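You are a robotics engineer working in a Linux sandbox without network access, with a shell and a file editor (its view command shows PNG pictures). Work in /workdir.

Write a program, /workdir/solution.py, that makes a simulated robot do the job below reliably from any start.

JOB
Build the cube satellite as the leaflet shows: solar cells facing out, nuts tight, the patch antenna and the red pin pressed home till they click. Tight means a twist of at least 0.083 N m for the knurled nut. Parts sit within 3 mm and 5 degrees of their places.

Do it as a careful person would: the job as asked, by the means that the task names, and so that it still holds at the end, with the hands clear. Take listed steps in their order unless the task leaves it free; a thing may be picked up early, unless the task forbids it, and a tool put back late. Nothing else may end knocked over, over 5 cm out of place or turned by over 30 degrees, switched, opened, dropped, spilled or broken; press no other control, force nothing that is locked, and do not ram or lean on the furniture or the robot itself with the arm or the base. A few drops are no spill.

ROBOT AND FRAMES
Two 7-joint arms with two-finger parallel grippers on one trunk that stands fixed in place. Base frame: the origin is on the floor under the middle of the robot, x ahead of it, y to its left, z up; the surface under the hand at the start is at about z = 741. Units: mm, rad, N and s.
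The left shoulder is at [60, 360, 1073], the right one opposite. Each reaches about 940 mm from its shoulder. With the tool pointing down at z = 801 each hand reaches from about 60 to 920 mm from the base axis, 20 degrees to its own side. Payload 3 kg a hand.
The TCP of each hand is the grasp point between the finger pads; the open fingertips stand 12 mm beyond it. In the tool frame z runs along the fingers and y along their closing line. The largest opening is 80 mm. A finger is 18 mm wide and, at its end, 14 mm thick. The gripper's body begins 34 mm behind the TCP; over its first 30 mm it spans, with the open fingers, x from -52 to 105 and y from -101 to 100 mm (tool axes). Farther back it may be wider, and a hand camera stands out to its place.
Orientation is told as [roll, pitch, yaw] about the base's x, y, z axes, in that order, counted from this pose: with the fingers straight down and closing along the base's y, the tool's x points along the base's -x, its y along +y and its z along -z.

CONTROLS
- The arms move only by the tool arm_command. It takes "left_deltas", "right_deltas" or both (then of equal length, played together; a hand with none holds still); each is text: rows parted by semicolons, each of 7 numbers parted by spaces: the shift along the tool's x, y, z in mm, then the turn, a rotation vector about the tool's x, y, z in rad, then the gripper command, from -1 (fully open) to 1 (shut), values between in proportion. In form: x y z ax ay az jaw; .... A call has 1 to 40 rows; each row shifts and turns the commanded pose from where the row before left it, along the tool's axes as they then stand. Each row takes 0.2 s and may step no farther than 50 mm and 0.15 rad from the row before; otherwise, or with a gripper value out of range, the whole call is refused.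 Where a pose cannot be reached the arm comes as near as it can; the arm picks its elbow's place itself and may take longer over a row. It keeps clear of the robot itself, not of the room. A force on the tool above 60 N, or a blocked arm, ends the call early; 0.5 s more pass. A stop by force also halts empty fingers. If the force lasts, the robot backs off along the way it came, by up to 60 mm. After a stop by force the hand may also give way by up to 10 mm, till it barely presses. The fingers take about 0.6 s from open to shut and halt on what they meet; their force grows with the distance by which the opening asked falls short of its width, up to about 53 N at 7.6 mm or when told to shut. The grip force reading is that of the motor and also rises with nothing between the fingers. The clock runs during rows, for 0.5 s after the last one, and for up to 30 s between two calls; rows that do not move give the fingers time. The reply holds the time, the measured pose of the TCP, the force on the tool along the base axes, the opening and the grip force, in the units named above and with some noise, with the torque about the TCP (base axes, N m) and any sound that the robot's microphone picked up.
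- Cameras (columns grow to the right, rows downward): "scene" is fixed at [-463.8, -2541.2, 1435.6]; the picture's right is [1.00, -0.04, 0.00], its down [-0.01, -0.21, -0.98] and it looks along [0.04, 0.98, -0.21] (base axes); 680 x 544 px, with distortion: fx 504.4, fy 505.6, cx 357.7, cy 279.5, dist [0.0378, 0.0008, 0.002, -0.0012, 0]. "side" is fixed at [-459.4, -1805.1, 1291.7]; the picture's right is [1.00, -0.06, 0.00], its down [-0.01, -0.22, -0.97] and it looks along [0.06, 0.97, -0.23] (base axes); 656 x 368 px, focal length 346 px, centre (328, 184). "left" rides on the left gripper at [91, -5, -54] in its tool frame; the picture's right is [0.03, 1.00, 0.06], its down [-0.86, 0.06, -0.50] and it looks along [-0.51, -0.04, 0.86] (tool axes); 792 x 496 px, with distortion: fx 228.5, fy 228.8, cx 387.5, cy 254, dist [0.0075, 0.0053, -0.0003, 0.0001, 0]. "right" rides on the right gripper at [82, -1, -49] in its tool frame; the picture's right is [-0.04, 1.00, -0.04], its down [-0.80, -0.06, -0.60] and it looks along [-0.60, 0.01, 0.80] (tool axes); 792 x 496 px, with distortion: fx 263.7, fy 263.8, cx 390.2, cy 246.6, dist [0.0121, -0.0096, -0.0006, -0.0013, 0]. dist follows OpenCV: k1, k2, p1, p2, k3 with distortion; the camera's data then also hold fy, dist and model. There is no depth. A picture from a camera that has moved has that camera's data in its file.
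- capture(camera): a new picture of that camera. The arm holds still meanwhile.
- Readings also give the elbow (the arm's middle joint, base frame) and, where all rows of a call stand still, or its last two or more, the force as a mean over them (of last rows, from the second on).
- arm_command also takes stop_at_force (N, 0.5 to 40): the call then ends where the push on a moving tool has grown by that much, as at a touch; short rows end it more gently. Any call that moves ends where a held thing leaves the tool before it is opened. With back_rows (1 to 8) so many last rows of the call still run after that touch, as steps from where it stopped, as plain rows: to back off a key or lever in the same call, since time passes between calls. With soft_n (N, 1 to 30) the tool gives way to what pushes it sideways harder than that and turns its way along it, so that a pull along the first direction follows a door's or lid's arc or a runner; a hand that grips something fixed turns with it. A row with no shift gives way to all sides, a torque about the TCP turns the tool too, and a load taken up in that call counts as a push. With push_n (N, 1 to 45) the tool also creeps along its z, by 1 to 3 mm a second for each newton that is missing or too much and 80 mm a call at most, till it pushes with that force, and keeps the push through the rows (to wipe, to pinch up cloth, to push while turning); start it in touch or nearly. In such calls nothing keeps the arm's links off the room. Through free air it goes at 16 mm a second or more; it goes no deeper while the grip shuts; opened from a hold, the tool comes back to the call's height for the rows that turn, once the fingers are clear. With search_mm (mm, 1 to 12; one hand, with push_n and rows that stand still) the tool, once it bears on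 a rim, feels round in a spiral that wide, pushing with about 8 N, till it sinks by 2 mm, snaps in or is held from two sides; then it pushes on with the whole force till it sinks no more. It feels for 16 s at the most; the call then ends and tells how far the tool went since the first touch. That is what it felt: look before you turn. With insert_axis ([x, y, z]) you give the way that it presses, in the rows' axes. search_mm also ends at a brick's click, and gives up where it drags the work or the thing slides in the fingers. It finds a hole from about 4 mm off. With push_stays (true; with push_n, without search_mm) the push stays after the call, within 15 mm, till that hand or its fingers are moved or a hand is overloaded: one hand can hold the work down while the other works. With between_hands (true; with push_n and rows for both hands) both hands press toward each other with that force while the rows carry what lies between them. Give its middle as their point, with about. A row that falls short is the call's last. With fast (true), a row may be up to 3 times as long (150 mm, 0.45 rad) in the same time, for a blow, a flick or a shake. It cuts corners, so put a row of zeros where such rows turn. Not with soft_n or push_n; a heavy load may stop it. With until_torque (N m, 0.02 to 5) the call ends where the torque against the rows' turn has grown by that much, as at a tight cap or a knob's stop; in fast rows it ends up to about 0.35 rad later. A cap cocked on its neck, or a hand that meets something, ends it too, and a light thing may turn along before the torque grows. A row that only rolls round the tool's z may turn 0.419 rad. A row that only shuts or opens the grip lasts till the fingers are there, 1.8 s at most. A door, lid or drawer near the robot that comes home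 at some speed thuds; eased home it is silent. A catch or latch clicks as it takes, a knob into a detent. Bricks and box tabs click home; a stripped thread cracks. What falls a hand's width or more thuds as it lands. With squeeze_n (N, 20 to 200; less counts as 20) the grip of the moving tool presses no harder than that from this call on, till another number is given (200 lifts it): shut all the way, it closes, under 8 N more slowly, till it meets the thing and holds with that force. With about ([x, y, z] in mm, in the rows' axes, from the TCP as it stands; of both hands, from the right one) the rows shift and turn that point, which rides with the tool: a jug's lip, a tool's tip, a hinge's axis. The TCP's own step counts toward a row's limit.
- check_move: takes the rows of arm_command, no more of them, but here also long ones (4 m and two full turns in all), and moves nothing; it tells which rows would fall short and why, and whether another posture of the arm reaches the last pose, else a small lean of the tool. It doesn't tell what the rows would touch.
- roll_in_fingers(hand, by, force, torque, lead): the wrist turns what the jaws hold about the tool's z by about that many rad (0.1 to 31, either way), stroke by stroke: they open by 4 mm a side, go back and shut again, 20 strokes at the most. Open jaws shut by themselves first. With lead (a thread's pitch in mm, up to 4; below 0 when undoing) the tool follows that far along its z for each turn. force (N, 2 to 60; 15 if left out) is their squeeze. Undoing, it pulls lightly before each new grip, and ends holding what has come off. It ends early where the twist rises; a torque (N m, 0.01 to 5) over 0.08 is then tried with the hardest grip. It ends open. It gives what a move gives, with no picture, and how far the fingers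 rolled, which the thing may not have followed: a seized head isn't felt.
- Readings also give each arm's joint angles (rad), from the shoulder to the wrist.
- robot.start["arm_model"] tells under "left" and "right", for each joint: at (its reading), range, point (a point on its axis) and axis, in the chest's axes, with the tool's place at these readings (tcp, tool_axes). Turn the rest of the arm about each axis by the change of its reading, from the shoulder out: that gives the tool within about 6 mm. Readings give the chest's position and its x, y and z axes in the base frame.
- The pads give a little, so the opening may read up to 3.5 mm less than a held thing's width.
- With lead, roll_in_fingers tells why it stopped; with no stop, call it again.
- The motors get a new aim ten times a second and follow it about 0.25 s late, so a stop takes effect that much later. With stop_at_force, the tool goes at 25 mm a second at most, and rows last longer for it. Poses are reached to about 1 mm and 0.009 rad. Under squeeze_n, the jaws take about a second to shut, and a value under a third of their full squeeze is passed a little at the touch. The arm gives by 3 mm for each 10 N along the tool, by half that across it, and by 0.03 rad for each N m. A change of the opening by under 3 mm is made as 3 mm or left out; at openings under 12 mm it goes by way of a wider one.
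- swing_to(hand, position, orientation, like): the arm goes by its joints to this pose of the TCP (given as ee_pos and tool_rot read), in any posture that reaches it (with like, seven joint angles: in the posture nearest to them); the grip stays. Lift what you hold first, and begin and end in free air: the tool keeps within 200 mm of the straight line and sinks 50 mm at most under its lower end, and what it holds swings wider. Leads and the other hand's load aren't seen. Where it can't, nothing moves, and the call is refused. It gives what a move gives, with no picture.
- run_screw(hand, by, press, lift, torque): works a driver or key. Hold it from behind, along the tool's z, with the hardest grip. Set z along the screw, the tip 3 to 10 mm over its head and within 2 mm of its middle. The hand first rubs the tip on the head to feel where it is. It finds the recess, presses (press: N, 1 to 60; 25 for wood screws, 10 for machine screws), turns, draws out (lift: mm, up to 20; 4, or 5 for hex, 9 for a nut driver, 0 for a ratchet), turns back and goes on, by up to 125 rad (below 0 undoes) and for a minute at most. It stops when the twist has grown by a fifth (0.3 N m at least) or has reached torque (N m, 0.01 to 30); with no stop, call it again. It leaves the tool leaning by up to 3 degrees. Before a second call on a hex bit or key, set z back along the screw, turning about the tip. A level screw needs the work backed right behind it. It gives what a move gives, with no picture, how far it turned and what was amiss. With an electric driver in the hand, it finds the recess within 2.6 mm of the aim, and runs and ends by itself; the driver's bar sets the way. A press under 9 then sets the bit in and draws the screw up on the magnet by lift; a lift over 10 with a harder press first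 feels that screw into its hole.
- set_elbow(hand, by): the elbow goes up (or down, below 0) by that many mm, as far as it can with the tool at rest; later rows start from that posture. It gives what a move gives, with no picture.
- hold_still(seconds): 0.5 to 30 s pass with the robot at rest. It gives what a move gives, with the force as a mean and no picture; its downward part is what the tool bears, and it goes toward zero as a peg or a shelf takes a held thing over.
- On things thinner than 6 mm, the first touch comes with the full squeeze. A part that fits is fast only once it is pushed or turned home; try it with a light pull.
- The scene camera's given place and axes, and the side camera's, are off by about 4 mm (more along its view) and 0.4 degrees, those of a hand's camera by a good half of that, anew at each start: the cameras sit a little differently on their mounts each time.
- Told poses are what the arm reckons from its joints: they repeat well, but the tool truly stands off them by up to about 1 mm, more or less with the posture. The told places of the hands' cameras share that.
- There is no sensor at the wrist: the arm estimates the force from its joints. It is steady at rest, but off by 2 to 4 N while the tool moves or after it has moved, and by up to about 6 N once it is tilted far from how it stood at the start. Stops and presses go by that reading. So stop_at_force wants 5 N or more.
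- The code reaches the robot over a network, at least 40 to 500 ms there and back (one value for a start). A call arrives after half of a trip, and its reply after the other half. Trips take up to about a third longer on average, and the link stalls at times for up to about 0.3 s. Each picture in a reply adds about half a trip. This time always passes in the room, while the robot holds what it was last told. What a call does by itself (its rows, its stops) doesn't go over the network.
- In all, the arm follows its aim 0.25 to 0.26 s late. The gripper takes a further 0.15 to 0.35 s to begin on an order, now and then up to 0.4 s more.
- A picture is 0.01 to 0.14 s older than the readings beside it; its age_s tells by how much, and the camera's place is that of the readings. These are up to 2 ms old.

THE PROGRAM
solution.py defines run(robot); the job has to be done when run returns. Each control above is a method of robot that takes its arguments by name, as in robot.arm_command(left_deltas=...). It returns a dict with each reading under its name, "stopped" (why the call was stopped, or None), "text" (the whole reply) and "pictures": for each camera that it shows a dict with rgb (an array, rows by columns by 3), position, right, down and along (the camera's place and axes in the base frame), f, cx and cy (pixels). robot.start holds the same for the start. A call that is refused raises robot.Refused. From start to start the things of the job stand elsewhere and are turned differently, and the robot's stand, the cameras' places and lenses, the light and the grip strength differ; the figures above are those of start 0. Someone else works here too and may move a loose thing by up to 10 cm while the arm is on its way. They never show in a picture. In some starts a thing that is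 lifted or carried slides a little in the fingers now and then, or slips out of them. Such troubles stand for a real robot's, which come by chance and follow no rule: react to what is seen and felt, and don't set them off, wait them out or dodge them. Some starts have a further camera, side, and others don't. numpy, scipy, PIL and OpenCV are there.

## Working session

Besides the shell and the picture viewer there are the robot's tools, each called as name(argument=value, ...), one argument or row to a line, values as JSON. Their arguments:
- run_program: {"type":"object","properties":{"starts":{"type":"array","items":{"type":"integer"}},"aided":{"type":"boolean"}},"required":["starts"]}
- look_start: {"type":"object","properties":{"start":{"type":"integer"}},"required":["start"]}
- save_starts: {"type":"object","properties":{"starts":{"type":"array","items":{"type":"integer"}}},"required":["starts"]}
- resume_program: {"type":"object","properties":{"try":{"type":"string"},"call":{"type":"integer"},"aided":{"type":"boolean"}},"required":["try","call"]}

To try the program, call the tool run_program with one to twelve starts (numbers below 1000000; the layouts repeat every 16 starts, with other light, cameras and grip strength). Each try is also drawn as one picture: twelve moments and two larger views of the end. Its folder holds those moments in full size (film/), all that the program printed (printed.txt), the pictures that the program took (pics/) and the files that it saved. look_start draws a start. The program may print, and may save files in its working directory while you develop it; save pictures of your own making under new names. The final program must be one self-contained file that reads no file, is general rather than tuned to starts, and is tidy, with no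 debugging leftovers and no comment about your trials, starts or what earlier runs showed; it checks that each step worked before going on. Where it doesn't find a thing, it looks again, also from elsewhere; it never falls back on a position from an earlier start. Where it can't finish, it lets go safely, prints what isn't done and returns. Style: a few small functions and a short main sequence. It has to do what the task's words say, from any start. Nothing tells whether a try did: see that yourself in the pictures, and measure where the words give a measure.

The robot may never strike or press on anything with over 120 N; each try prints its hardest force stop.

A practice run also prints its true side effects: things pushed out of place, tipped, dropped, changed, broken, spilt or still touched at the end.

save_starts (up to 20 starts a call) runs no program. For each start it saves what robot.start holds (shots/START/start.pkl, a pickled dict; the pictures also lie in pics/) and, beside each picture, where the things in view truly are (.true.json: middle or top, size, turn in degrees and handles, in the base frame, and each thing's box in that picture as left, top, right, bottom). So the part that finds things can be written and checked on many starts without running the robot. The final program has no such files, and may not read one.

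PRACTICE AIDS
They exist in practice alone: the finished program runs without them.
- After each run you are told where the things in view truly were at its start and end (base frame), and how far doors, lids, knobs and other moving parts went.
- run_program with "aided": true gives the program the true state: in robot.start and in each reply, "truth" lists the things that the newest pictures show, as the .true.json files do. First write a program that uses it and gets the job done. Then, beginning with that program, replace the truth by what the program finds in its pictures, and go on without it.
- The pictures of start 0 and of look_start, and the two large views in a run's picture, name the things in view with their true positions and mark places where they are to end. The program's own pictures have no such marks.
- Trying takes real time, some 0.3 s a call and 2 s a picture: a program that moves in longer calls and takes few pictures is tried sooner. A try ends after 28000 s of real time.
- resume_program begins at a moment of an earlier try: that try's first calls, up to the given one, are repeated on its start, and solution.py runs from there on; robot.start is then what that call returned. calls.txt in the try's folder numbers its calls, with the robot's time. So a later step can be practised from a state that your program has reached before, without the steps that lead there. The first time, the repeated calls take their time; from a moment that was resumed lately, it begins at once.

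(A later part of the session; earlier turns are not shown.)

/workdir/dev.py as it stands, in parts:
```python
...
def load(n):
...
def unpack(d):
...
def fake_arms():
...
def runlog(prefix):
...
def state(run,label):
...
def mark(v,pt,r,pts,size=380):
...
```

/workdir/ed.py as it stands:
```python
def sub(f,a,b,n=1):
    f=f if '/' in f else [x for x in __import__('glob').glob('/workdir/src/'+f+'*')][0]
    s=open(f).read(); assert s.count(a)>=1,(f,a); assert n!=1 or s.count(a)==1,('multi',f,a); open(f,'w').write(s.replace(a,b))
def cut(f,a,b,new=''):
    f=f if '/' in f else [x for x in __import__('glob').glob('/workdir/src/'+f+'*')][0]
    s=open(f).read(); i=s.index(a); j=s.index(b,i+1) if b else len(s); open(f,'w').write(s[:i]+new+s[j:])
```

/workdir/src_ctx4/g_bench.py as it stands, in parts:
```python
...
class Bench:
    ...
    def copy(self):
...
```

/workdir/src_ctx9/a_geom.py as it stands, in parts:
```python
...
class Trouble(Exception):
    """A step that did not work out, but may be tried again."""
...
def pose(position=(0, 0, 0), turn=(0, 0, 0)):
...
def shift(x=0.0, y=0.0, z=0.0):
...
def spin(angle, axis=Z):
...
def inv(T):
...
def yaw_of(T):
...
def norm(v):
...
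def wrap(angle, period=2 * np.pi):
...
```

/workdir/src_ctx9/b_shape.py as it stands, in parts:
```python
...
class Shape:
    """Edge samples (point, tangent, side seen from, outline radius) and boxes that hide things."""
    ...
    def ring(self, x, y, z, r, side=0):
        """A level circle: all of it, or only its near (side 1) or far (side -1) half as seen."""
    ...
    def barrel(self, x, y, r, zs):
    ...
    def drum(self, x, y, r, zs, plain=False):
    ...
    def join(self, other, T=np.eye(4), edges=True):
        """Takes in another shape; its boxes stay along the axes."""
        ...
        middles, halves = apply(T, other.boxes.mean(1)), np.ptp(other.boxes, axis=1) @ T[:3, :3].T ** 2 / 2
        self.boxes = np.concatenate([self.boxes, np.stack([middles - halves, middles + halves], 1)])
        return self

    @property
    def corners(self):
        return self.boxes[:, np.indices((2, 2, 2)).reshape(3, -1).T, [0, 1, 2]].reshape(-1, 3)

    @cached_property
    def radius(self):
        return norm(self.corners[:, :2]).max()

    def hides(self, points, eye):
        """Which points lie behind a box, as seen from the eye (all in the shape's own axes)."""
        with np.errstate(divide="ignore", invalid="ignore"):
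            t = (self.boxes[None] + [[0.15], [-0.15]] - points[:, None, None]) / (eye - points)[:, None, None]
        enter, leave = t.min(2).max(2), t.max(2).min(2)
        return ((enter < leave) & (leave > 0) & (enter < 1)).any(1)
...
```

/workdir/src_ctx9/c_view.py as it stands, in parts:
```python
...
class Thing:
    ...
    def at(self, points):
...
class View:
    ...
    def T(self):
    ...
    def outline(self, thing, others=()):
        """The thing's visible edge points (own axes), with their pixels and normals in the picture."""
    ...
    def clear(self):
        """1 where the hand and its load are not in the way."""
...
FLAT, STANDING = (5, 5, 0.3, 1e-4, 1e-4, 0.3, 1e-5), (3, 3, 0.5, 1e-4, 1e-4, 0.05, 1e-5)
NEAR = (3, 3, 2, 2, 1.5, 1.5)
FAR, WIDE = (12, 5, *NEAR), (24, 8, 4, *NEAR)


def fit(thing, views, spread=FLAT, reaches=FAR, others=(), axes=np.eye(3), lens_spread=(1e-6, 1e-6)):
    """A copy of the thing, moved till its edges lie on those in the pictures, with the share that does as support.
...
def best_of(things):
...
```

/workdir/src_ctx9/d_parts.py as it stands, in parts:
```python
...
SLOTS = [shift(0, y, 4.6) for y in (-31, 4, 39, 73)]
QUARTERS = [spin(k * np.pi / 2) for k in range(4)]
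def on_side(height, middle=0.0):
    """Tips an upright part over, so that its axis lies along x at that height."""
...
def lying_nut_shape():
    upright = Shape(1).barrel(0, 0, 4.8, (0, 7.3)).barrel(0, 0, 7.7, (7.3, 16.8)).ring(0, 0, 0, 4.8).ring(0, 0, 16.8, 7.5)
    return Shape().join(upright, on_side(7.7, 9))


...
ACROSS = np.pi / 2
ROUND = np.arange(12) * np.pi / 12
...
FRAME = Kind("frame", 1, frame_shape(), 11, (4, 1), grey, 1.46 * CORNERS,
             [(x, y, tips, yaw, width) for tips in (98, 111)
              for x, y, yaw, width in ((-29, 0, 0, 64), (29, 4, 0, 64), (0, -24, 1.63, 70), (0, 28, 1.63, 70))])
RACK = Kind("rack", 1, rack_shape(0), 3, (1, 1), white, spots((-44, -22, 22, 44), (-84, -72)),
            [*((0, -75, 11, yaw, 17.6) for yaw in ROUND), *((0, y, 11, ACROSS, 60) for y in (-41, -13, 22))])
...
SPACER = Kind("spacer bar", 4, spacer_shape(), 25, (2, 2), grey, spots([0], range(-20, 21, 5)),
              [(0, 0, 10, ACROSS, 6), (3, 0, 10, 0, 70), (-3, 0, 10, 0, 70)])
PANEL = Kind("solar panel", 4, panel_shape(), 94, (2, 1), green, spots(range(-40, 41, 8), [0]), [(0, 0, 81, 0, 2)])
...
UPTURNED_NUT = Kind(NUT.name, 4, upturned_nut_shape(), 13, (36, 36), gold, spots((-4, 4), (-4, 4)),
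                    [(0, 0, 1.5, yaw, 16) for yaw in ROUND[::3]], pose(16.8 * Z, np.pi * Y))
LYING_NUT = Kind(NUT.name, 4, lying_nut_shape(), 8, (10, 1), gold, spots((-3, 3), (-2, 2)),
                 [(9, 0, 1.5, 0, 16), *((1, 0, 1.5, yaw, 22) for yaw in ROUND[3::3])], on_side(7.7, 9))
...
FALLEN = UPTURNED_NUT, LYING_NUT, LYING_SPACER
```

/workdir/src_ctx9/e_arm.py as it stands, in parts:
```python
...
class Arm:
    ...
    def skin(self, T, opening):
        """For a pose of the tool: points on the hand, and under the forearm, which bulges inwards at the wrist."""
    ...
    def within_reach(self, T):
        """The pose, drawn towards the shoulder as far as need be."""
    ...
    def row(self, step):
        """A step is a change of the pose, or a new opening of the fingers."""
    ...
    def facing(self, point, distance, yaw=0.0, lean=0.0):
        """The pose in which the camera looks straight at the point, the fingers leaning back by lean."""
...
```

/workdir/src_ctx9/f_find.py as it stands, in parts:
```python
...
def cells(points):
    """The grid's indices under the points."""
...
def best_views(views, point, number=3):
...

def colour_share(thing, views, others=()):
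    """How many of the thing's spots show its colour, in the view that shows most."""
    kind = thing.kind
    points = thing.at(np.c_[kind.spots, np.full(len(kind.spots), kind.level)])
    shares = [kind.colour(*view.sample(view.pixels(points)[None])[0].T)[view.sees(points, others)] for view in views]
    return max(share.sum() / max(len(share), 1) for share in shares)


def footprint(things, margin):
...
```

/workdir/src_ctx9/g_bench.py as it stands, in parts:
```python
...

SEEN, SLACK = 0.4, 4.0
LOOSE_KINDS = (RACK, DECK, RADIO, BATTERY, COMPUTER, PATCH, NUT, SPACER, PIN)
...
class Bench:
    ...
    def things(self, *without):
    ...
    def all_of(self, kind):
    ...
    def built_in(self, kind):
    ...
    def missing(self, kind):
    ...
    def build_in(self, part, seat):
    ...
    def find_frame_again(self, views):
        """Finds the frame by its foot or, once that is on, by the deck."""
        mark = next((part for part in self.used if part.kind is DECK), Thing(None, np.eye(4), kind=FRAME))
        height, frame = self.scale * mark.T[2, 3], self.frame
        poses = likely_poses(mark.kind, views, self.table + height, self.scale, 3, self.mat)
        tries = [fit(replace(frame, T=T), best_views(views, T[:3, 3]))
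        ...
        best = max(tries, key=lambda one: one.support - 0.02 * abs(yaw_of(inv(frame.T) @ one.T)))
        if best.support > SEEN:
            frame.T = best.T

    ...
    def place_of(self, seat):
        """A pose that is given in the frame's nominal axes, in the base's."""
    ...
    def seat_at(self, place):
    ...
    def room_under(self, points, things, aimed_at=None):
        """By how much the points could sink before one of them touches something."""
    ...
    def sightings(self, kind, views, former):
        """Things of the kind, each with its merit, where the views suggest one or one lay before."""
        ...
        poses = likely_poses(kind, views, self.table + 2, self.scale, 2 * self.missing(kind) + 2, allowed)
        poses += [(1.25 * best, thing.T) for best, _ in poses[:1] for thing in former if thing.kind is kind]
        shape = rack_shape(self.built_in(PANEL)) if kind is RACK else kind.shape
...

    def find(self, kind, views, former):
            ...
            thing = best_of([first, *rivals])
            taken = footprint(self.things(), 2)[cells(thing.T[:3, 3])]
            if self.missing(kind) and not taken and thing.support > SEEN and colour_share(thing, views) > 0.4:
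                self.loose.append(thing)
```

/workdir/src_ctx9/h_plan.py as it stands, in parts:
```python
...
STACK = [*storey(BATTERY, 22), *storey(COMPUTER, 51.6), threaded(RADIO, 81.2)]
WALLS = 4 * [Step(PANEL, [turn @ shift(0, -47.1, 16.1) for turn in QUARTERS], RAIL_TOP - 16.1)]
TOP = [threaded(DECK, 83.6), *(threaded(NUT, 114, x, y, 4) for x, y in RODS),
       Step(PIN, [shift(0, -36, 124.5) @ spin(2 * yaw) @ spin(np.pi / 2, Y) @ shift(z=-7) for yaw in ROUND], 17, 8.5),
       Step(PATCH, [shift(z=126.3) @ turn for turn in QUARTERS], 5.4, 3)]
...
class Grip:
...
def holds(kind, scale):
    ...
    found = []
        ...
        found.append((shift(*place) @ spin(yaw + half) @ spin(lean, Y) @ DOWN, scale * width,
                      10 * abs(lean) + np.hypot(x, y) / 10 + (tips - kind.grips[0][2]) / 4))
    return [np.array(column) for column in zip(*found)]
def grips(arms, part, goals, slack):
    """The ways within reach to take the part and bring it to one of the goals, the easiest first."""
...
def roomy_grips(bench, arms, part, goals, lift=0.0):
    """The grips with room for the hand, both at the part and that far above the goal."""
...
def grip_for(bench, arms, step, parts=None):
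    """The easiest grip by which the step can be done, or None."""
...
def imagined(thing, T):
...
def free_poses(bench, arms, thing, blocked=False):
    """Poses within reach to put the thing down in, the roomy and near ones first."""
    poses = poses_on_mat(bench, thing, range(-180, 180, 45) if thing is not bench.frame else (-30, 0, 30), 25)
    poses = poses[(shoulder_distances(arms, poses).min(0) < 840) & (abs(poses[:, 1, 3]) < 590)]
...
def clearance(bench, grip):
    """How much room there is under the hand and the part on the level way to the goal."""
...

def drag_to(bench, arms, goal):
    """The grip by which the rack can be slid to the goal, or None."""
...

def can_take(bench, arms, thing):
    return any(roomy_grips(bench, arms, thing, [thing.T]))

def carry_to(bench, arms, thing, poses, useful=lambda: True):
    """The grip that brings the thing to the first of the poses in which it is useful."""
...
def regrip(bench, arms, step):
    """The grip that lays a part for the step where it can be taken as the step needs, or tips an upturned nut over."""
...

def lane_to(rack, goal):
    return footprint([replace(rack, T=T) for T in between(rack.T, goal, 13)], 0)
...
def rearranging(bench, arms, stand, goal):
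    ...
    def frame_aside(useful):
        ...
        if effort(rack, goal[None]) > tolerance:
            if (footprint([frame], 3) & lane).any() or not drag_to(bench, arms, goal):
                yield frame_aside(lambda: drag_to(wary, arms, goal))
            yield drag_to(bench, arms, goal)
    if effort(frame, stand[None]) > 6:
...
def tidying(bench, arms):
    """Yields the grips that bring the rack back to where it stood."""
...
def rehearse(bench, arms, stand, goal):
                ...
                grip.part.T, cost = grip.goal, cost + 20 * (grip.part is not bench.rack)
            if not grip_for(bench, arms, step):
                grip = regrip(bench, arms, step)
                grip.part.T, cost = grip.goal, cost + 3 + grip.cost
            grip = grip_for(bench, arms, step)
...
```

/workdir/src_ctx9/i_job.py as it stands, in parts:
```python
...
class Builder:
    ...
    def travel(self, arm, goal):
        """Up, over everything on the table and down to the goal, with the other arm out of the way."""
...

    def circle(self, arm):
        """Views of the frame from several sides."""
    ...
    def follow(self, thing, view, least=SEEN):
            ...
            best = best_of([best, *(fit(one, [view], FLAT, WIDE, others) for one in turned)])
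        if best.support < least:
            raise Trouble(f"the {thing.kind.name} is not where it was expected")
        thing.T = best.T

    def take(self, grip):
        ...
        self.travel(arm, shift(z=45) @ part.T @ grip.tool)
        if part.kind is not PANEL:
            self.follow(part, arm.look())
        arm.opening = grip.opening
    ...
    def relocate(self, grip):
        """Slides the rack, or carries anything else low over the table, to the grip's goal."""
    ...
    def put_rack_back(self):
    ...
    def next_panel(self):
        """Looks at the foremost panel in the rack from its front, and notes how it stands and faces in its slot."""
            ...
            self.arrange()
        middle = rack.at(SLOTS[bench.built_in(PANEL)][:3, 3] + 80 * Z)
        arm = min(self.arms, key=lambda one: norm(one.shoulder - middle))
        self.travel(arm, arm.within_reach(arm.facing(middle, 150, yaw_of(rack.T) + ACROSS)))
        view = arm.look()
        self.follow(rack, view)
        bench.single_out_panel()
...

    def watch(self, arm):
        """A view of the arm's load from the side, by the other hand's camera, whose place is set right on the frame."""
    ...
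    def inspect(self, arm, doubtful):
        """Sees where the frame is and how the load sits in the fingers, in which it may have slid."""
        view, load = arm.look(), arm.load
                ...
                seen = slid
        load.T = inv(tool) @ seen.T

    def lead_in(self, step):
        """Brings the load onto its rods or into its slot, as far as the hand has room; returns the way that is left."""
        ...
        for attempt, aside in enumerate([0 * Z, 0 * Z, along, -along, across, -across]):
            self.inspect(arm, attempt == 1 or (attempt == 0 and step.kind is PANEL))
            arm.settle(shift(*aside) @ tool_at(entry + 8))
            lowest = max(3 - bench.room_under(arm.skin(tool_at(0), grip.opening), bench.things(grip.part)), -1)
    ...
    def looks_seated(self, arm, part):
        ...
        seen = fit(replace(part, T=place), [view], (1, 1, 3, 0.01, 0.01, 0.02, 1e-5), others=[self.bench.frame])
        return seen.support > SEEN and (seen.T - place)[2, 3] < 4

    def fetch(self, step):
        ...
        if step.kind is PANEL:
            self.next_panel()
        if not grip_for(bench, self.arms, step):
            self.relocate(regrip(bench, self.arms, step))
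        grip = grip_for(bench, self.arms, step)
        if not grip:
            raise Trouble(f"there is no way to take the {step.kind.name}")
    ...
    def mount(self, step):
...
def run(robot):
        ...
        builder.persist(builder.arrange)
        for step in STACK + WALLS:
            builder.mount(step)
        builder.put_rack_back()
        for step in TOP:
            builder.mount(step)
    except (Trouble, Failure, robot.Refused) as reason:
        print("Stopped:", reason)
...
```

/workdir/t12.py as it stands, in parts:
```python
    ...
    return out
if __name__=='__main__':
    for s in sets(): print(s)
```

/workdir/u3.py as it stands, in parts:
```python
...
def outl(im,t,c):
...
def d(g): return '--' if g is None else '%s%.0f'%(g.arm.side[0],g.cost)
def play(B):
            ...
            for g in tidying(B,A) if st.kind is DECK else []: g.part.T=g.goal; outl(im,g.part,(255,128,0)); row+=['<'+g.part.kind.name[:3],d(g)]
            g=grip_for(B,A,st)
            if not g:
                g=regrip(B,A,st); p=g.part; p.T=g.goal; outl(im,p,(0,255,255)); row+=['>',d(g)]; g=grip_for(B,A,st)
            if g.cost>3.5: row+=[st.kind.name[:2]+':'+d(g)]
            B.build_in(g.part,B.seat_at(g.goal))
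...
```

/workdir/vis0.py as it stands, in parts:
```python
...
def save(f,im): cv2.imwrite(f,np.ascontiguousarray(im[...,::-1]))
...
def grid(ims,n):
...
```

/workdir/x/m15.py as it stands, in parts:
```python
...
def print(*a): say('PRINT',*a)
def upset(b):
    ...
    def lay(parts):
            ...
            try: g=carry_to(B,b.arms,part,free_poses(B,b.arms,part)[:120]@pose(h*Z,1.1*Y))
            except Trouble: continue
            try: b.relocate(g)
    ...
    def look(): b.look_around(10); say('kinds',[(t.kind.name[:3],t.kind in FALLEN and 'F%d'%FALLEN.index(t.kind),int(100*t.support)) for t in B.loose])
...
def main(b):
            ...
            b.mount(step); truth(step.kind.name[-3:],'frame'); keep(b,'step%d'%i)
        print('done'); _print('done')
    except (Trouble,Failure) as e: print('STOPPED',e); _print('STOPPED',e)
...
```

View /workdir/v/t.png

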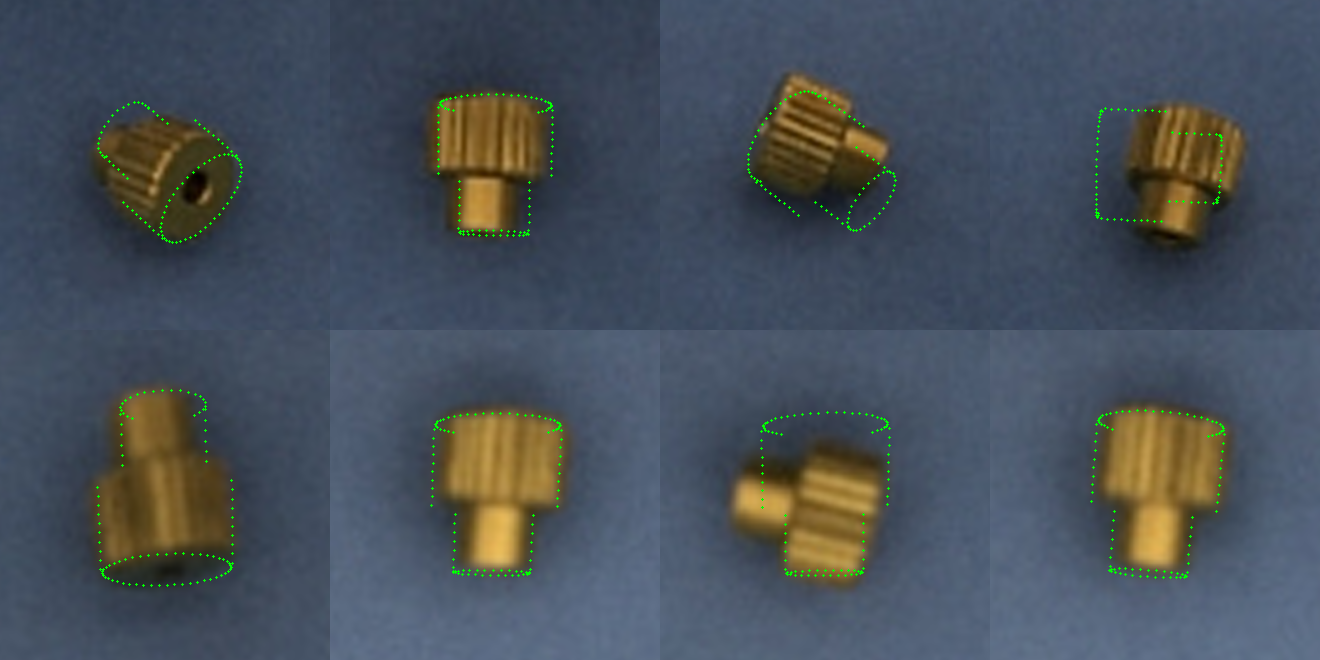

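```bash
cd /workdir && export OMP_NUM_THREADS=1 && cat > e2.py <<'E'
from dev import *
from copy import copy
def hues(v):
    w=copy(v); w.__dict__.pop('grain',None); w.image=400*v.image/(v.image.sum(2,keepdims=True)+30); return w
up=Shape(1).barrel(0, 0, 4.8, (0, 7.3)).barrel(0, 0, 7.9, (7.3, 16.8)).ring(0, 0, 0, 4.8).ring(0, 0, 16.8, 7.9).ring(0,0,7.3,7.9)
S=Shape().join(up,on_side(7.7,9))
ims=[]
for run,ids in(('037_start55',(384,387,429,437)),('037_start59',(25,423,429,431))):
  L=runlog(run)
  for i in ids:
    f=L['fits'][i]; n=f['views'][-1]; t=replace(unpack(f['thing']),shape=S); row=[]
    over=[L['view'](k) for k in range(n-4,n)]
    for V in ([hues(L['view'](n))],[hues(v) for v in best_views(over,t.T[:3,3],2)]):
        R=sorted((fit(replace(t,T=t.T@spin(a)@pose(h*Z,p*Y)),V,reaches=FAR[1:]) for a in 2*ROUND for h,p in((0,0),(1.2,-.38))),key=lambda x:-x.support)
        row.append(' '.join('%d@%d%s'%(100*r.support,np.degrees(yaw_of(r.T)),'t'*int(r.T[2,2]<.99)) for r in R[:5])); r=R[0]; v=V[-1]; v.rgb=v.image.clip(0,255).astype(np.uint8)
        ims.append(mark(v,r.at([0,0,8]),22,r.at(v.outline(r)[0]),200))
    print(i,' | '.join(row),[(x['yaw']+90,x['tilt']) for x in L['view'](n).truth if 'nut' in x['name'] and norm(np.array(x['centre'][:2])-t.T[:2,3])<15])
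save('v/t.png',grid(ims[::2]+ims[1::2],8))
E
python3 e2.py
```

```text
384 44@-9t 34@13 32@-136t 31@13t 31@-76 | 51@133t 50@108t 46@-10t 43@-74 42@80t [(39.0, 68)]
387 55@-90 44@-91t 32@90t 31@173 29@152 | 58@-94t 52@-91 51@-110t 44@174t 41@-61 [(268.0, 90)]
429 47@-12t 31@24t 31@-16 30@108t 30@131t | 46@103t 45@103 42@-13t 42@90t 40@-12 [(39.0, 68)]
437 43@179t 36@151t 36@-4 31@152 31@-86 | 47@-5t 46@96t 45@122t 45@-15t 43@-5 [(39.0, 68)]
25 40@90 36@90t 24@112t 22@173 21@-1t | 39@114t 31@112 31@-91 30@96t 28@-66 [(92.0, 90)]
423 39@94 30@-89t 24@95t 23@-173t 23@-115t | 41@-169 40@-63t 39@18t 39@121 36@-86t [(92.0, 90)]
429 21@111 20@12 20@-77 19@106t 19@-105t | 39@-2 35@11 31@-108t 30@-133 30@12t [(182.0, 90)]
431 32@92 29@-87t 24@-115t 21@-176t 21@94t | 36@95t 34@119t 33@-23t 33@90 32@27t [(92.0, 90)]
```

View /workdir/v/t.png

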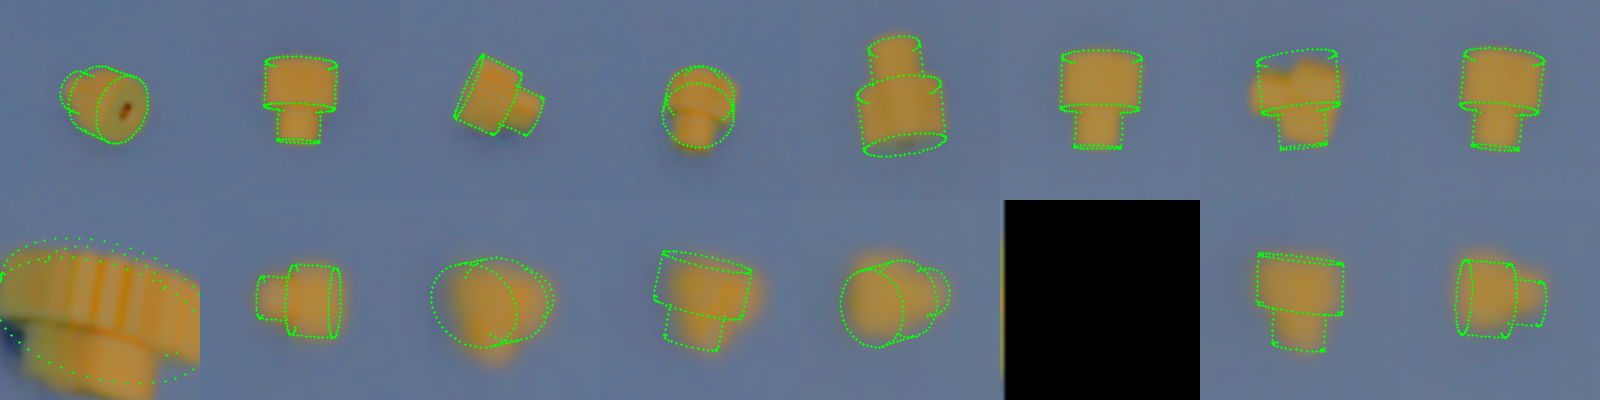

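```bash
cd /workdir && export OMP_NUM_THREADS=1 && cat > e2.py <<'E'
from dev import *
from copy import copy
def hues(v):
    w=copy(v); w.__dict__.pop('grain',None); w.image=600*v.image/(v.image.sum(2,keepdims=True)+30); return w
up=Shape(1).barrel(0, 0, 4.8, (0, 7.3)).barrel(0, 0, 8, (7.3, 16.8)).ring(0, 0, 0, 4.8).ring(0, 0, 16.8, 8).ring(0,0,7.3,8)
S=Shape().join(up,on_side(7.7,9))
for run,ids in(('037_start55',(384,386,387,428,429,432,437)),('037_start59',(25,423,425,429,431))):
  L=runlog(run)
  for i in ids:
    f=L['fits'][i]; n=f['views'][-1]; t=replace(unpack(f['given']),shape=S); row=[]; V=[hues(L['view'](n))]
    for rounds in FAR,WIDE:
        R=sorted((fit(replace(t,T=t.T@spin(a)@pose(h*Z,p*Y)),V,reaches=rounds) for a in 2*ROUND for h,p in((0,0),(1.2,-.38))),key=lambda x:-x.support)
        row.append(' '.join('%d@%d%s'%(100*r.support,np.degrees(yaw_of(r.T)),'t'*int(r.T[2,2]<.99)) for r in R[:4]))
    print(i,' | '.join(row),R[0].T[:2,3].round(),[(x['centre'][:2],x['tilt']) for x in L['view'](n).truth if 'nut' in x['name'] and norm(np.array(x['centre'][:2])-t.T[:2,3])<15])
E
python3 e2.py
```

```text
384 45@-8t 35@15 34@-162 34@-137t | 46@-7t 34@15 33@-137t 32@14t [ 679. -528.] [([676.0, -527.0], 68)]
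386 48@-9t 37@134t 34@-32 34@27t | 48@-9t 40@-31 37@133t 33@27t [ 679. -526.] [([676.0, -527.0], 68)]
387 55@-91 39@89 39@-92t 35@90t | 55@-91 39@-92t 38@89 35@90t [ 665. -191.] [([666.0, -191.0], 90)]
428 49@150t 43@-20 40@0t 40@125t | 48@150t 44@-19 42@-1t 35@126t [ 675. -526.] [([676.0, -527.0], 68)]
429 50@-12t 39@128t 35@69t 35@103 | 52@-11t 38@128t 33@69t 33@-17 [ 679. -527.] [([676.0, -527.0], 68)]
432 47@153t 44@-20 37@0t 35@93 | 47@153t 45@-19 37@0t 36@93 [ 675. -526.] [([676.0, -527.0], 68)]
437 44@177t 38@151t 36@-149t 35@-4t | 44@177t 41@151t 41@-6t 41@-151t [ 676. -528.] [([676.0, -527.0], 68)]
25 35@89t 35@88 29@111t 25@172t | 39@89 37@89t 31@111t 27@-11 [ 770. -469.] [([769.0, -469.0], 90)]
423 40@94 33@93t 27@-85 24@-116t | 40@94 35@92t 27@-85 24@-116t [ 769. -468.] [([769.0, -469.0], 90)]
425 39@93 33@94t 24@-85 24@-115t | 37@93 33@93t 25@-85 24@-115t [ 768. -468.] [([769.0, -469.0], 90)]
429 35@5 23@-141t 22@-22t 21@-111t | 38@4 25@-142t 24@-108 23@106 [ 626. -331.] [([627.0, -331.0], 90)]
431 34@94 32@93t 30@-86t 25@-115t | 31@93t 31@93 30@-86t 24@-115t [ 768. -464.] [([769.0, -469.0], 90)]
```

```bash
cd /workdir && export OMP_NUM_THREADS=1 && cat > t15.py <<'E'
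from dev import *
def one(run):
    cv2.setNumThreads(1); L=runlog(run); B=state(run,'survey'); V=[L['view'](i) for i in range(2,6)]; known=B.loose; out=[]
    for kind in (*LOOSE_KINDS,*FALLEN):
        B.loose=[t for t in known if t.kind is not kind]
        if kind in FALLEN: B.missing=lambda k:1
        for s,t in B.sightings(kind,V,[]):
            near=best_views(V,t.T[:3,3]); ok=[k for k in known if k.kind is kind and norm((k.T-t.T)[:2,3])<6 and abs(wrap(yaw_of(inv(k.T)@t.T),2*np.pi/kind.turns[1]))<.15]
            if not ok and footprint([B.frame]+known,2)[cells(t.T[:3,3])]: continue
            ss=[fit(t,[v],STANDING,NEAR,B.things()).support for v in near]
            out.append((run,kind.name[:4]+(str(FALLEN.index(kind)) if kind in FALLEN else ''),bool(ok),t.support,ss,colour_share(t,V),s,t.T[:2,3]))
    return out
if __name__=='__main__':
    from multiprocessing import Pool
    runs=['029_start%d'%n for n in range(37,49)]+['030_start%d'%n for n in range(49,53)]+['034_start%d'%n for n in range(53,57)]+['037_start%d'%n for n in(57,58,59)]
    pickle.dump(sum(Pool(2).map(one,runs,1),[]),open('t15.pkl','wb'))
E
time python3 t15.py; cat > e2.py <<'E'
import pickle,numpy as np
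R=pickle.load(open('t15.pkl','rb'))
for k in dict.fromkeys(r[1] for r in R):
    T=[r for r in R if r[1]==k and r[2]]; F=[r for r in R if r[1]==k and not r[2] and r[5]>.4]
    f=lambda rs,g,lo:np.round(sorted(map(g,rs),reverse=not lo)[:4],2)
    print(k,len(T),len(F))
    for name,g in(('joint',lambda r:r[3]),('median',lambda r:np.median(r[4])),('best',lambda r:r[4][-1])): print('   ',name,f(T,g,1),f(F,g,0))
E
python3 e2.py
```

```text
rack 26 16
    joint [0.39 0.49 0.62 0.67] [0.43 0.32 0.3  0.28]
    median [0.68 0.7  0.76 0.77] [0.42 0.37 0.32 0.31]
    best [0.78 0.84 0.85 0.85] [0.4  0.38 0.37 0.34]
ante 27 0
    joint [0.26 0.4  0.44 0.45] []
    median [0.39 0.54 0.54 0.58] []
    best [0.38 0.6  0.6  0.61] []
radi 23 0
    joint [0.51 0.57 0.59 0.59] []
    median [0.65 0.69 0.7  0.71] []
    best [0.54 0.62 0.66 0.68] []
batt 24 0
    joint [0.47 0.5  0.52 0.53] []
    median [0.67 0.68 0.69 0.7 ] []
    best [0.61 0.65 0.67 0.68] []
comp 26 120
    joint [0.36 0.48 0.52 0.55] [0.2  0.2  0.19 0.19]
    median [0.35 0.67 0.69 0.7 ] [0.26 0.24 0.2  0.18]
    best [0.35 0.37 0.52 0.66] [0.48 0.37 0.27 0.26]
patc 23 0
    joint [0.5  0.6  0.63 0.66] []
    median [0.6  0.66 0.67 0.68] []
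    best [0.54 0.61 0.66 0.68] []
knur 92 0
    joint [0.6  0.61 0.64 0.65] []
    median [0.75 0.79 0.81 0.83] []
    best [0.81 0.83 0.83 0.83] []
spac 146 72
    joint [0.31 0.33 0.33 0.35] [0.55 0.54 0.54 0.49]
    median [0.31 0.37 0.41 0.41] [0.63 0.6  0.6  0.6 ]
    best [0.33 0.34 0.37 0.41] [0.65 0.65 0.65 0.64]
red  23 9
    joint [0.45 0.54 0.58 0.6 ] [0.47 0.46 0.42 0.4 ]
    median [0.   0.48 0.5  0.63] [0.5  0.45 0.39 0.38]
    best [0.48 0.5  0.57 0.63] [0.56 0.47 0.46 0.45]
knur0 0 65
    joint [] [0.67 0.58 0.57 0.57]
    median [] [0.42 0.42 0.4  0.38]
    best [] [0.7  0.67 0.58 0.57]
knur1 0 430
    joint [] [0.77 0.69 0.68 0.68]
    median [] [0.7  0.66 0.65 0.59]
    best [] [0.72 0.71 0.7  0.69]
spac2 0 87
    joint [] [0.47 0.45 0.44 0.42]
    median [] [0.57 0.46 0.46 0.45]
    best [] [0.57 0.54 0.54 0.54]
real	6m8.678s
user	11m32.853s
sys	0m8.346s
```

```bash
cd /workdir && export OMP_NUM_THREADS=1 && cat > e2.py <<'E'
from dev import *
R=pickle.load(open('t15.pkl','rb')); ims=[]
for k in('knur1','knur0','spac','spac2','red '):
    F=[r for r in R if r[1]==k and not r[2] and r[5]>.4 and r[3]>.4]
    def ratio(r):
        T={}
        for t in R:
            if t[0]==r[0] and t[1]==k[:4] and t[2]: key=tuple((t[7]/25).round()); T[key]=max(T.get(key,0),t[6])
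        return r[6]/sorted(T.values())[::-1][:4 if k!='red ' else 1][-1]
    F.sort(key=lambda r:-ratio(r)); print(k,len(F),len({r[0] for r in F}),[(r[0][-2:],r[7].round().tolist(),round(float(ratio(r)),2),round(float(r[3]),2)) for r in F[:3]])
    for r in F[:3]:
        L=runlog(r[0]); p=np.array([*r[7],745]); v=best_views([L['view'](i) for i in range(2,6)],p,1)[0]; ims.append(mark(v,p,70,p[None],230))
save('v/t.png',grid(ims,6))
E
python3 e2.py
```

```text
knur1 182 16 [('59', [873.0, 486.0], 0.25, 0.62), ('59', [870.0, 487.0], 0.21, 0.52), ('59', [865.0, 489.0], 0.2, 0.48)]
knur0 16 11 [('59', [869.0, 476.0], 0.26, 0.49), ('42', [878.0, 430.0], 0.15, 0.57), ('45', [923.0, 397.0], 0.12, 0.43)]
spac 14 8 [('59', [885.0, -255.0], 1.03, 0.55), ('59', [882.0, -240.0], 0.9, 0.54), ('50', [855.0, -296.0], 0.88, 0.49)]
spac2 5 3 [('43', [858.0, -229.0], 0.26, 0.4), ('46', [805.0, -422.0], 0.26, 0.44), ('37', [819.0, -378.0], 0.25, 0.47)]
red  3 2 [('55', [900.0, 146.0], 0.55, 0.46), ('43', [633.0, 466.0], 0.54, 0.47), ('43', [901.0, 194.0], 0.44, 0.42)]
```

View /workdir/v/t.png

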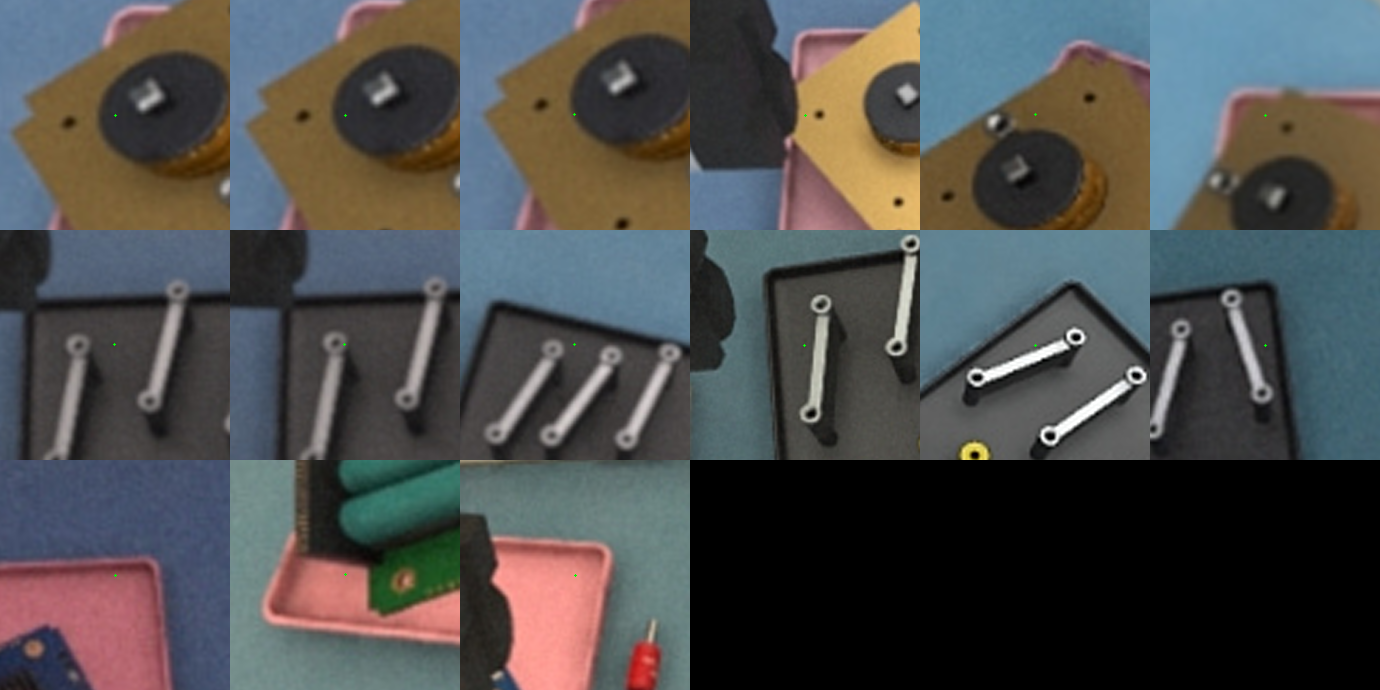

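```bash
cd /workdir && export OMP_NUM_THREADS=1 && cat > e3.py <<'E'
from ed import *
# 1 awkward grips
sub('h_',"10 * abs(lean) + np.hypot(x, y) / 10 + (tips - kind.grips[0][2]) / 4))","10 * abs(lean) + np.hypot(x, y) / 10 + (tips - kind.grips[0][2]) / 4 + abs(width - kind.grips[0][4]) / 20))")
# 2,3
sub('i_','''"""Sees where the frame is and how the load sits in the fingers, in which it may have slid."""''','''"""Sees where the frame is and how the load sits in the fingers, in which it may slide; tells if that is clear."""''')
sub('i_',"        load.T = inv(tool) @ seen.T\n","        load.T = inv(tool) @ seen.T\n        return seen.support > SEEN\n")
sub('i_',"            self.inspect(arm, attempt == 1 or (attempt == 0 and step.kind is PANEL))\n","            if not self.inspect(arm, attempt == 1 or (attempt == 0 and step.kind is PANEL)) and step in STACK:\n                break\n")
sub('i_',"(seen.T - place)[2, 3] < 4","norm((seen.T - place)[:3, 3]) < 4")
# 4 rack aside
cut('h_','def drag_to','def can_take')
cut('h_','def carry_to','def lane_to','''def grip_to(bench, arms, thing, goal):
    """The grip by which the rack can be slid, or anything else be carried, to the goal, or None."""
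    least = -1 if thing.kind is RACK else -np.inf
    return next((grip for grip in roomy_grips(bench, arms, thing, [goal]) if clearance(bench, grip) > least), None)


def carry_to(bench, arms, thing, poses, useful=lambda: True):
    """The grip that brings the thing to the first of the poses in which it is useful."""
    for T in poses if can_take(bench, arms, thing) else []:
        with imagined(thing, T):
            if not useful() or (footprint([thing], 3) & footprint(bench.things(thing), 0)).any():
                continue
        if grip := grip_to(bench, arms, thing, T):
            return grip
    raise Trouble(f"there is no way to bring the {thing.kind.name} to a better place")


def readying(bench, arms, step):
    """Yields the grips, if any are needed, that make a part for the step lie so that it can be taken as the step needs."""
    if grip_for(bench, arms, step):
        return
    if step.kind is PANEL or not bench.all_of(step.kind):
        raise Trouble(f"there is no {step.kind.name} to be taken")
    part, rack, wary = bench.all_of(step.kind)[0], bench.rack, replace(bench, slack=SLACK)
    if not can_take(bench, arms, part):
        yield carry_to(bench, arms, rack, free_poses(bench, arms, rack), lambda: can_take(wary, arms, part))
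    poses = free_poses(bench, arms, part, lane_to(rack, bench.rack_home))
    if part.kind is UPTURNED_NUT:
        yield carry_to(bench, arms, part, [T @ pose(16 * Z, 1.1 * Y) @ turn for T in poses[:150] for turn in QUARTERS])
    else:
        yield carry_to(bench, arms, part, poses, lambda: grip_for(bench, arms, step, [part]))


''')
sub('h_','''            if (footprint([frame], 3) & lane).any() or not drag_to(bench, arms, goal):
                yield frame_aside(lambda: drag_to(wary, arms, goal))
            yield drag_to(bench, arms, goal)''','''            if (footprint([frame], 3) & lane).any() or not grip_to(bench, arms, rack, goal):
                yield frame_aside(lambda: grip_to(wary, arms, rack, goal))
            yield grip_to(bench, arms, rack, goal)''')
sub('h_','''            if not grip_for(bench, arms, step):
                grip = regrip(bench, arms, step)
                grip.part.T''','''            for grip in readying(bench, arms, step):
                grip.part.T''')
sub('h_',"range(-180, 180, 45) if thing is not bench.frame else (-30, 0, 30)","(-30, 0, 30) if thing.kind in (FRAME, RACK) else range(-180, 180, 45)")
sub('i_','''        if not grip_for(bench, self.arms, step):
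            self.relocate(regrip(bench, self.arms, step))
''','''        for grip in readying(bench, self.arms, step):
            self.relocate(grip)
''')
sub('i_','''        for step in STACK + WALLS:
            builder.mount(step)
        builder.put_rack_back()
        for step in TOP:
            builder.mount(step)
''','''        for steps in STACK + WALLS, TOP:
            for step in steps:
                builder.mount(step)
            builder.put_rack_back()
''')
for f in('x/m9.py','x/m15.py'): sub(f,"        print('done')","        b.put_rack_back(); print('done')")
sub('./u3.py','''            g=grip_for(B,A,st)
            if not g:
                g=regrip(B,A,st); p=g.part; p.T=g.goal; outl(im,p,(0,255,255)); row+=['>',d(g)]; g=grip_for(B,A,st)
''','''            for g in readying(B,A,st): p=g.part; p.T=g.goal; outl(im,p,(0,255,255)); row+=['>'+p.kind.name[:3],d(g)]
            g=grip_for(B,A,st)
            if g.width>60: row+=['ENDS']
''')
sub('./u3.py',"    except Trouble","        for g in tidying(B,A): g.part.T=g.goal; row+=['<<'+g.part.kind.name[:3],d(g)]\n    except Trouble")
# 5 lying nut
sub('d_','''    upright = Shape(1).barrel(0, 0, 4.8, (0, 7.3)).barrel(0, 0, 7.7, (7.3, 16.8)).ring(0, 0, 0, 4.8).ring(0, 0, 16.8, 7.5)
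''','''    upright = Shape(1).ring(0, 0, 0, 4.8).barrel(0, 0, 4.8, (0, 7.3)).drum(0, 0, 7.8, (7.3, 16.8))
''')
sub('c_','''    @cached_property
    def grain(self):''','''    def drop_shading(self):
        self.image = 600 * self.image / (self.image.sum(2, keepdims=True) + 30)
        return self

    @cached_property
    def grain(self):''')
sub('i_','''        middle = rack.at(SLOTS[bench.built_in(PANEL)][:3, 3] + 80 * Z)
        arm = min(self.arms, key=lambda one: norm(one.shoulder - middle))
        self.travel(arm, arm.within_reach(arm.facing(middle, 150, yaw_of(rack.T) + ACROSS)))
        view = arm.look()
''','''        view = self.look_at(rack.at(SLOTS[bench.built_in(PANEL)][:3, 3] + 80 * Z), yaw_of(rack.T) + ACROSS)
''')
sub('i_','''    def circle(self, arm):''','''    def look_at(self, point, yaw):
        """A close view by the nearer arm."""
        arm = min(self.arms, key=lambda one: norm(one.shoulder - point))
        T = arm.within_reach(arm.facing(point, 150, yaw))
        self.travel(arm, shift(z=max(15 - self.bench.room_under(arm.skin(T, arm.opening), self.bench.things()), 0)) @ T)
        return arm.look()

    def circle(self, arm):''')
sub('i_','''    def watch(self, arm):''','''    def study(self, nut):
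        """Sees by its outline from two sides which way a lying nut points, and whether it rests on its shank."""
        views = [self.look_at(nut.T[:3, 3], yaw).drop_shading() for yaw in (-0.8, 0.8)]
        nut.T = best_of(fit(replace(nut, T=pose(nut.T[:3, 3], 2 * yaw * Z) @ spin(dip, Y)), views)
                        for yaw, dip in product(ROUND, (0, -0.38))).T

    def watch(self, arm):''')
sub('i_','''            self.next_panel()
''','''            self.next_panel()
        for part in bench.all_of(step.kind):
            if part.kind is LYING_NUT:
                self.study(part)
''')
sub('i_',"        if part.kind is not PANEL:\n            self.follow","        if part.kind not in (PANEL, LYING_NUT):\n            self.follow")
# 6,7
sub('f_','''def colour_share(thing, views, others=()):''','''def is_seen(thing, views, others=()):
    """Whether the thing fits the views together or, since these may disagree by some mm, clearly fits them one by one."""
    alone = (fit(thing, [view], STANDING, NEAR, others).support for view in best_views(views, thing.T[:3, 3]))
    return thing.support > SEEN or np.median([*alone]) > SEEN + 0.1


def colour_share(thing, views, others):''')
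sub('g_','SEEN, SLACK = 0.4, 4.0','SLACK = 4.0')
sub('c_','FAR, WIDE = (12, 5, *NEAR), (24, 8, 4, *NEAR)\n','FAR, WIDE = (12, 5, *NEAR), (24, 8, 4, *NEAR)\nSEEN = 0.4\n')
sub('g_','''        if best.support > SEEN:
            frame.T''','''        if is_seen(best, views):
            frame.T''')
sub('g_','''            taken = footprint(self.things(), 2)[cells(thing.T[:3, 3])]
            if self.missing(kind) and not taken and thing.support > SEEN and colour_share(thing, views) > 0.4:
''','''            known = self.things()
            if (self.missing(kind) and not footprint(known, 2)[cells(thing.T[:3, 3])]
                    and colour_share(thing, views, known) > 0.4 and is_seen(thing, views, known)):
''')
sub('g_',"for thing in former if thing.kind is kind]","for thing in former if thing.kind is kind and thing.support]")
sub('i_','''        if best.support < least:
''','''        if best.support < least:
            thing.support = 0
''')
E
python3 e3.py && cat > u8.py <<'E'
from u3 import *
def one(run):
    cv2.setNumThreads(1); ok,row,im=play(state(run,'survey')); print(run[-2:],'L%d'%(int(run.split('start')[1])%16),row,flush=True); return im
if __name__=='__main__':
    from multiprocessing import Pool
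    runs=sys.argv[1:] or ['029_start%d'%n for n in range(37,49)]+['030_start%d'%n for n in range(49,53)]+['037_start58']
    save('v/t.png',grid(Pool(2).map(one,runs,1),4))
E
time python3 u8.py
```

```text
38 L6 9s [712. 722.] >fra l3 >red r11 >fra l3 | ba:l5 co:l10 >red r2 re:l13 14s
37 L5 14s [657. 730.] >red r2 >rac r14 >fra l3 | ENDS sp:r4 <rac r4 re:r12 15s
40 L8 12s [690. 710.] >red l2 >rac r12 >fra l4 | ENDS sp:r4 <rac r6 >red l4 re:r13 14s
39 L7 18s [686. 696.] >fra l3 >rac l14 >fra l3 | <rac r10 >red r4 re:r13 20s
42 L10 6s [662. 724.] >rac r12 >fra l3 | <rac r4 >rac r4 >red r11 re:r12 <<rac r4 7s
43 L11 6s [689. 729.] >rac r12 >fra l3 | ENDS sp:r5 <rac r4 >red l7 re:l13 9s
44 L12 18s [583. 736.] >spa r1 >fra l3 >rac r13 | <rac r5 re:r12 19s
41 L9 50s [713. 671.] >fra r3 >rac r12 >fra l3 | ENDS sp:r5 <rac r5 >red l6 re:l13 51s
46 L14 5s [724. 694.] >red r2 >rac r12 >fra l16 | <rac r4 >red r2 re:r13 6s
45 L13 26s [695. 705.] >fra r3 >red l11 >rac r12 >fra r3 | ENDS sp:r4 <rac r5 >red l5 re:r12 29s
47 L15 15s [694. 724.] >red l2 >fra r3 >rac r12 >fra l3 | ENDS sp:l9 <rac r5 re:l13 16s
49 L1 29s [705. 662.] >spa r1 >red l2 >fra r3 >rac r12 >fra r3 | ba:l11 <rac l8 re:l13 31s
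48 L0 38s [726. 631.] >fra r3 >rac r13 >fra r3 | ba:l13 <fra r7 <rac r7 <fra r7 >red r3 re:r13 40s
50 L2 8s [688. 677.] >fra l6 | ba:l14 co:l4 re:l12 9s
52 L4 5s [617. 725.] >fra l3 >rac r14 | <rac r8 >red r2 re:r13 6s
51 L3 12s [649. 742.] >fra l3 >rac l12 >fra l3 | <rac r4 >red r2 re:r13 14s
58 L10 8s [675. 727.] >rac r12 >fra l3 | <rac r4 >rac r4 >red r12 re:r12 <<rac r4 9s
real	2m37.056s
user	4m54.079s
sys	0m9.705s
```

```bash
cd /workdir && export OMP_NUM_THREADS=1 && cat > e2.py <<'E'
from dev import *
A=fake_arms()
for run in('029_start41','029_start40','029_start43','029_start45','029_start47'):
    B=state(run,'arranged')
    for st in STACK:
        g=grip_for(B,A,st)
        if not g: break
        if g.width>60:
            p=g.part; print(run,p.T[:3,3].round(),round(np.degrees(yaw_of(p.T))),round(g.cost,1),[(t.T[:2,3].round().tolist(),round(np.degrees(yaw_of(t.T)))) for t in B.all_of(SPACER)],B.rack.T[:2,3].round())
            for q in B.all_of(SPACER):
              for h in [h for h in grips(A,q,[B.place_of(s) for s in st.seats],0) if h.width<10][:3]:
                print('    ',h.arm.side,h.tool[:3,2].round(2),round(h.cost,1),min((round(float(B.room_under(h.skin(q.T),[t] if t else [])),1),t.kind.name[:4] if t else '') for t in B.things()+[None]),round(float(B.room_under(h.skin(h.goal),B.things(q))),1))
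        B.build_in(g.part,B.seat_at(g.goal))
E
python3 e2.py
```

```text
029_start41 [ 851. -318.  739.] 110 5.2 [([851.0, -318.0], 110)] [ 799. -162.]
     right [-0. -0. -1.] 1.8 (-38.1, 'rack') -18.2
     right [-0.   -0.16 -0.99] 2.5 (-42.3, 'rack') -21.1
     right [ 0.  0. -1.] 2.7 (-38.1, 'rack') -18.2
029_start40 [ 800. -258.  744.] 108 4.2 [([800.0, -258.0], 108)] [ 744. -120.]
     right [-0. -0. -1.] 0.7 (-37.6, 'rack') -18.1
     right [-0. -0. -1.] 0.7 (-37.6, 'rack') -18.1
     right [ 0.  0. -1.] 1.3 (-37.6, 'rack') -18.1
029_start43 [ 827. -248.  754.] 87 4.6 [([827.0, -248.0], 87)] [ 728. -133.]
     right [ 0.  0. -1.] 1.1 (-38.2, 'rack') -18.6
     right [-0. -0. -1.] 1.1 (-38.2, 'rack') -18.6
     right [-0.   -0.16 -0.99] 2.4 (-42.3, 'rack') -22.2
029_start45 [ 789. -276.  736.] 88 4.2 [([789.0, -276.0], 88)] [ 742. -162.]
     right [-0. -0. -1.] 0.7 (-36.0, 'rack') -16.8
     right [ 0.  0. -1.] 0.7 (-36.0, 'rack') -16.8
     right [-0. -0. -1.] 1.6 (-36.0, 'rack') -16.8
029_start47 [885. 213. 749.] 175 8.5 [([885.0, 213.0], 175)] [ 758. -148.]
```

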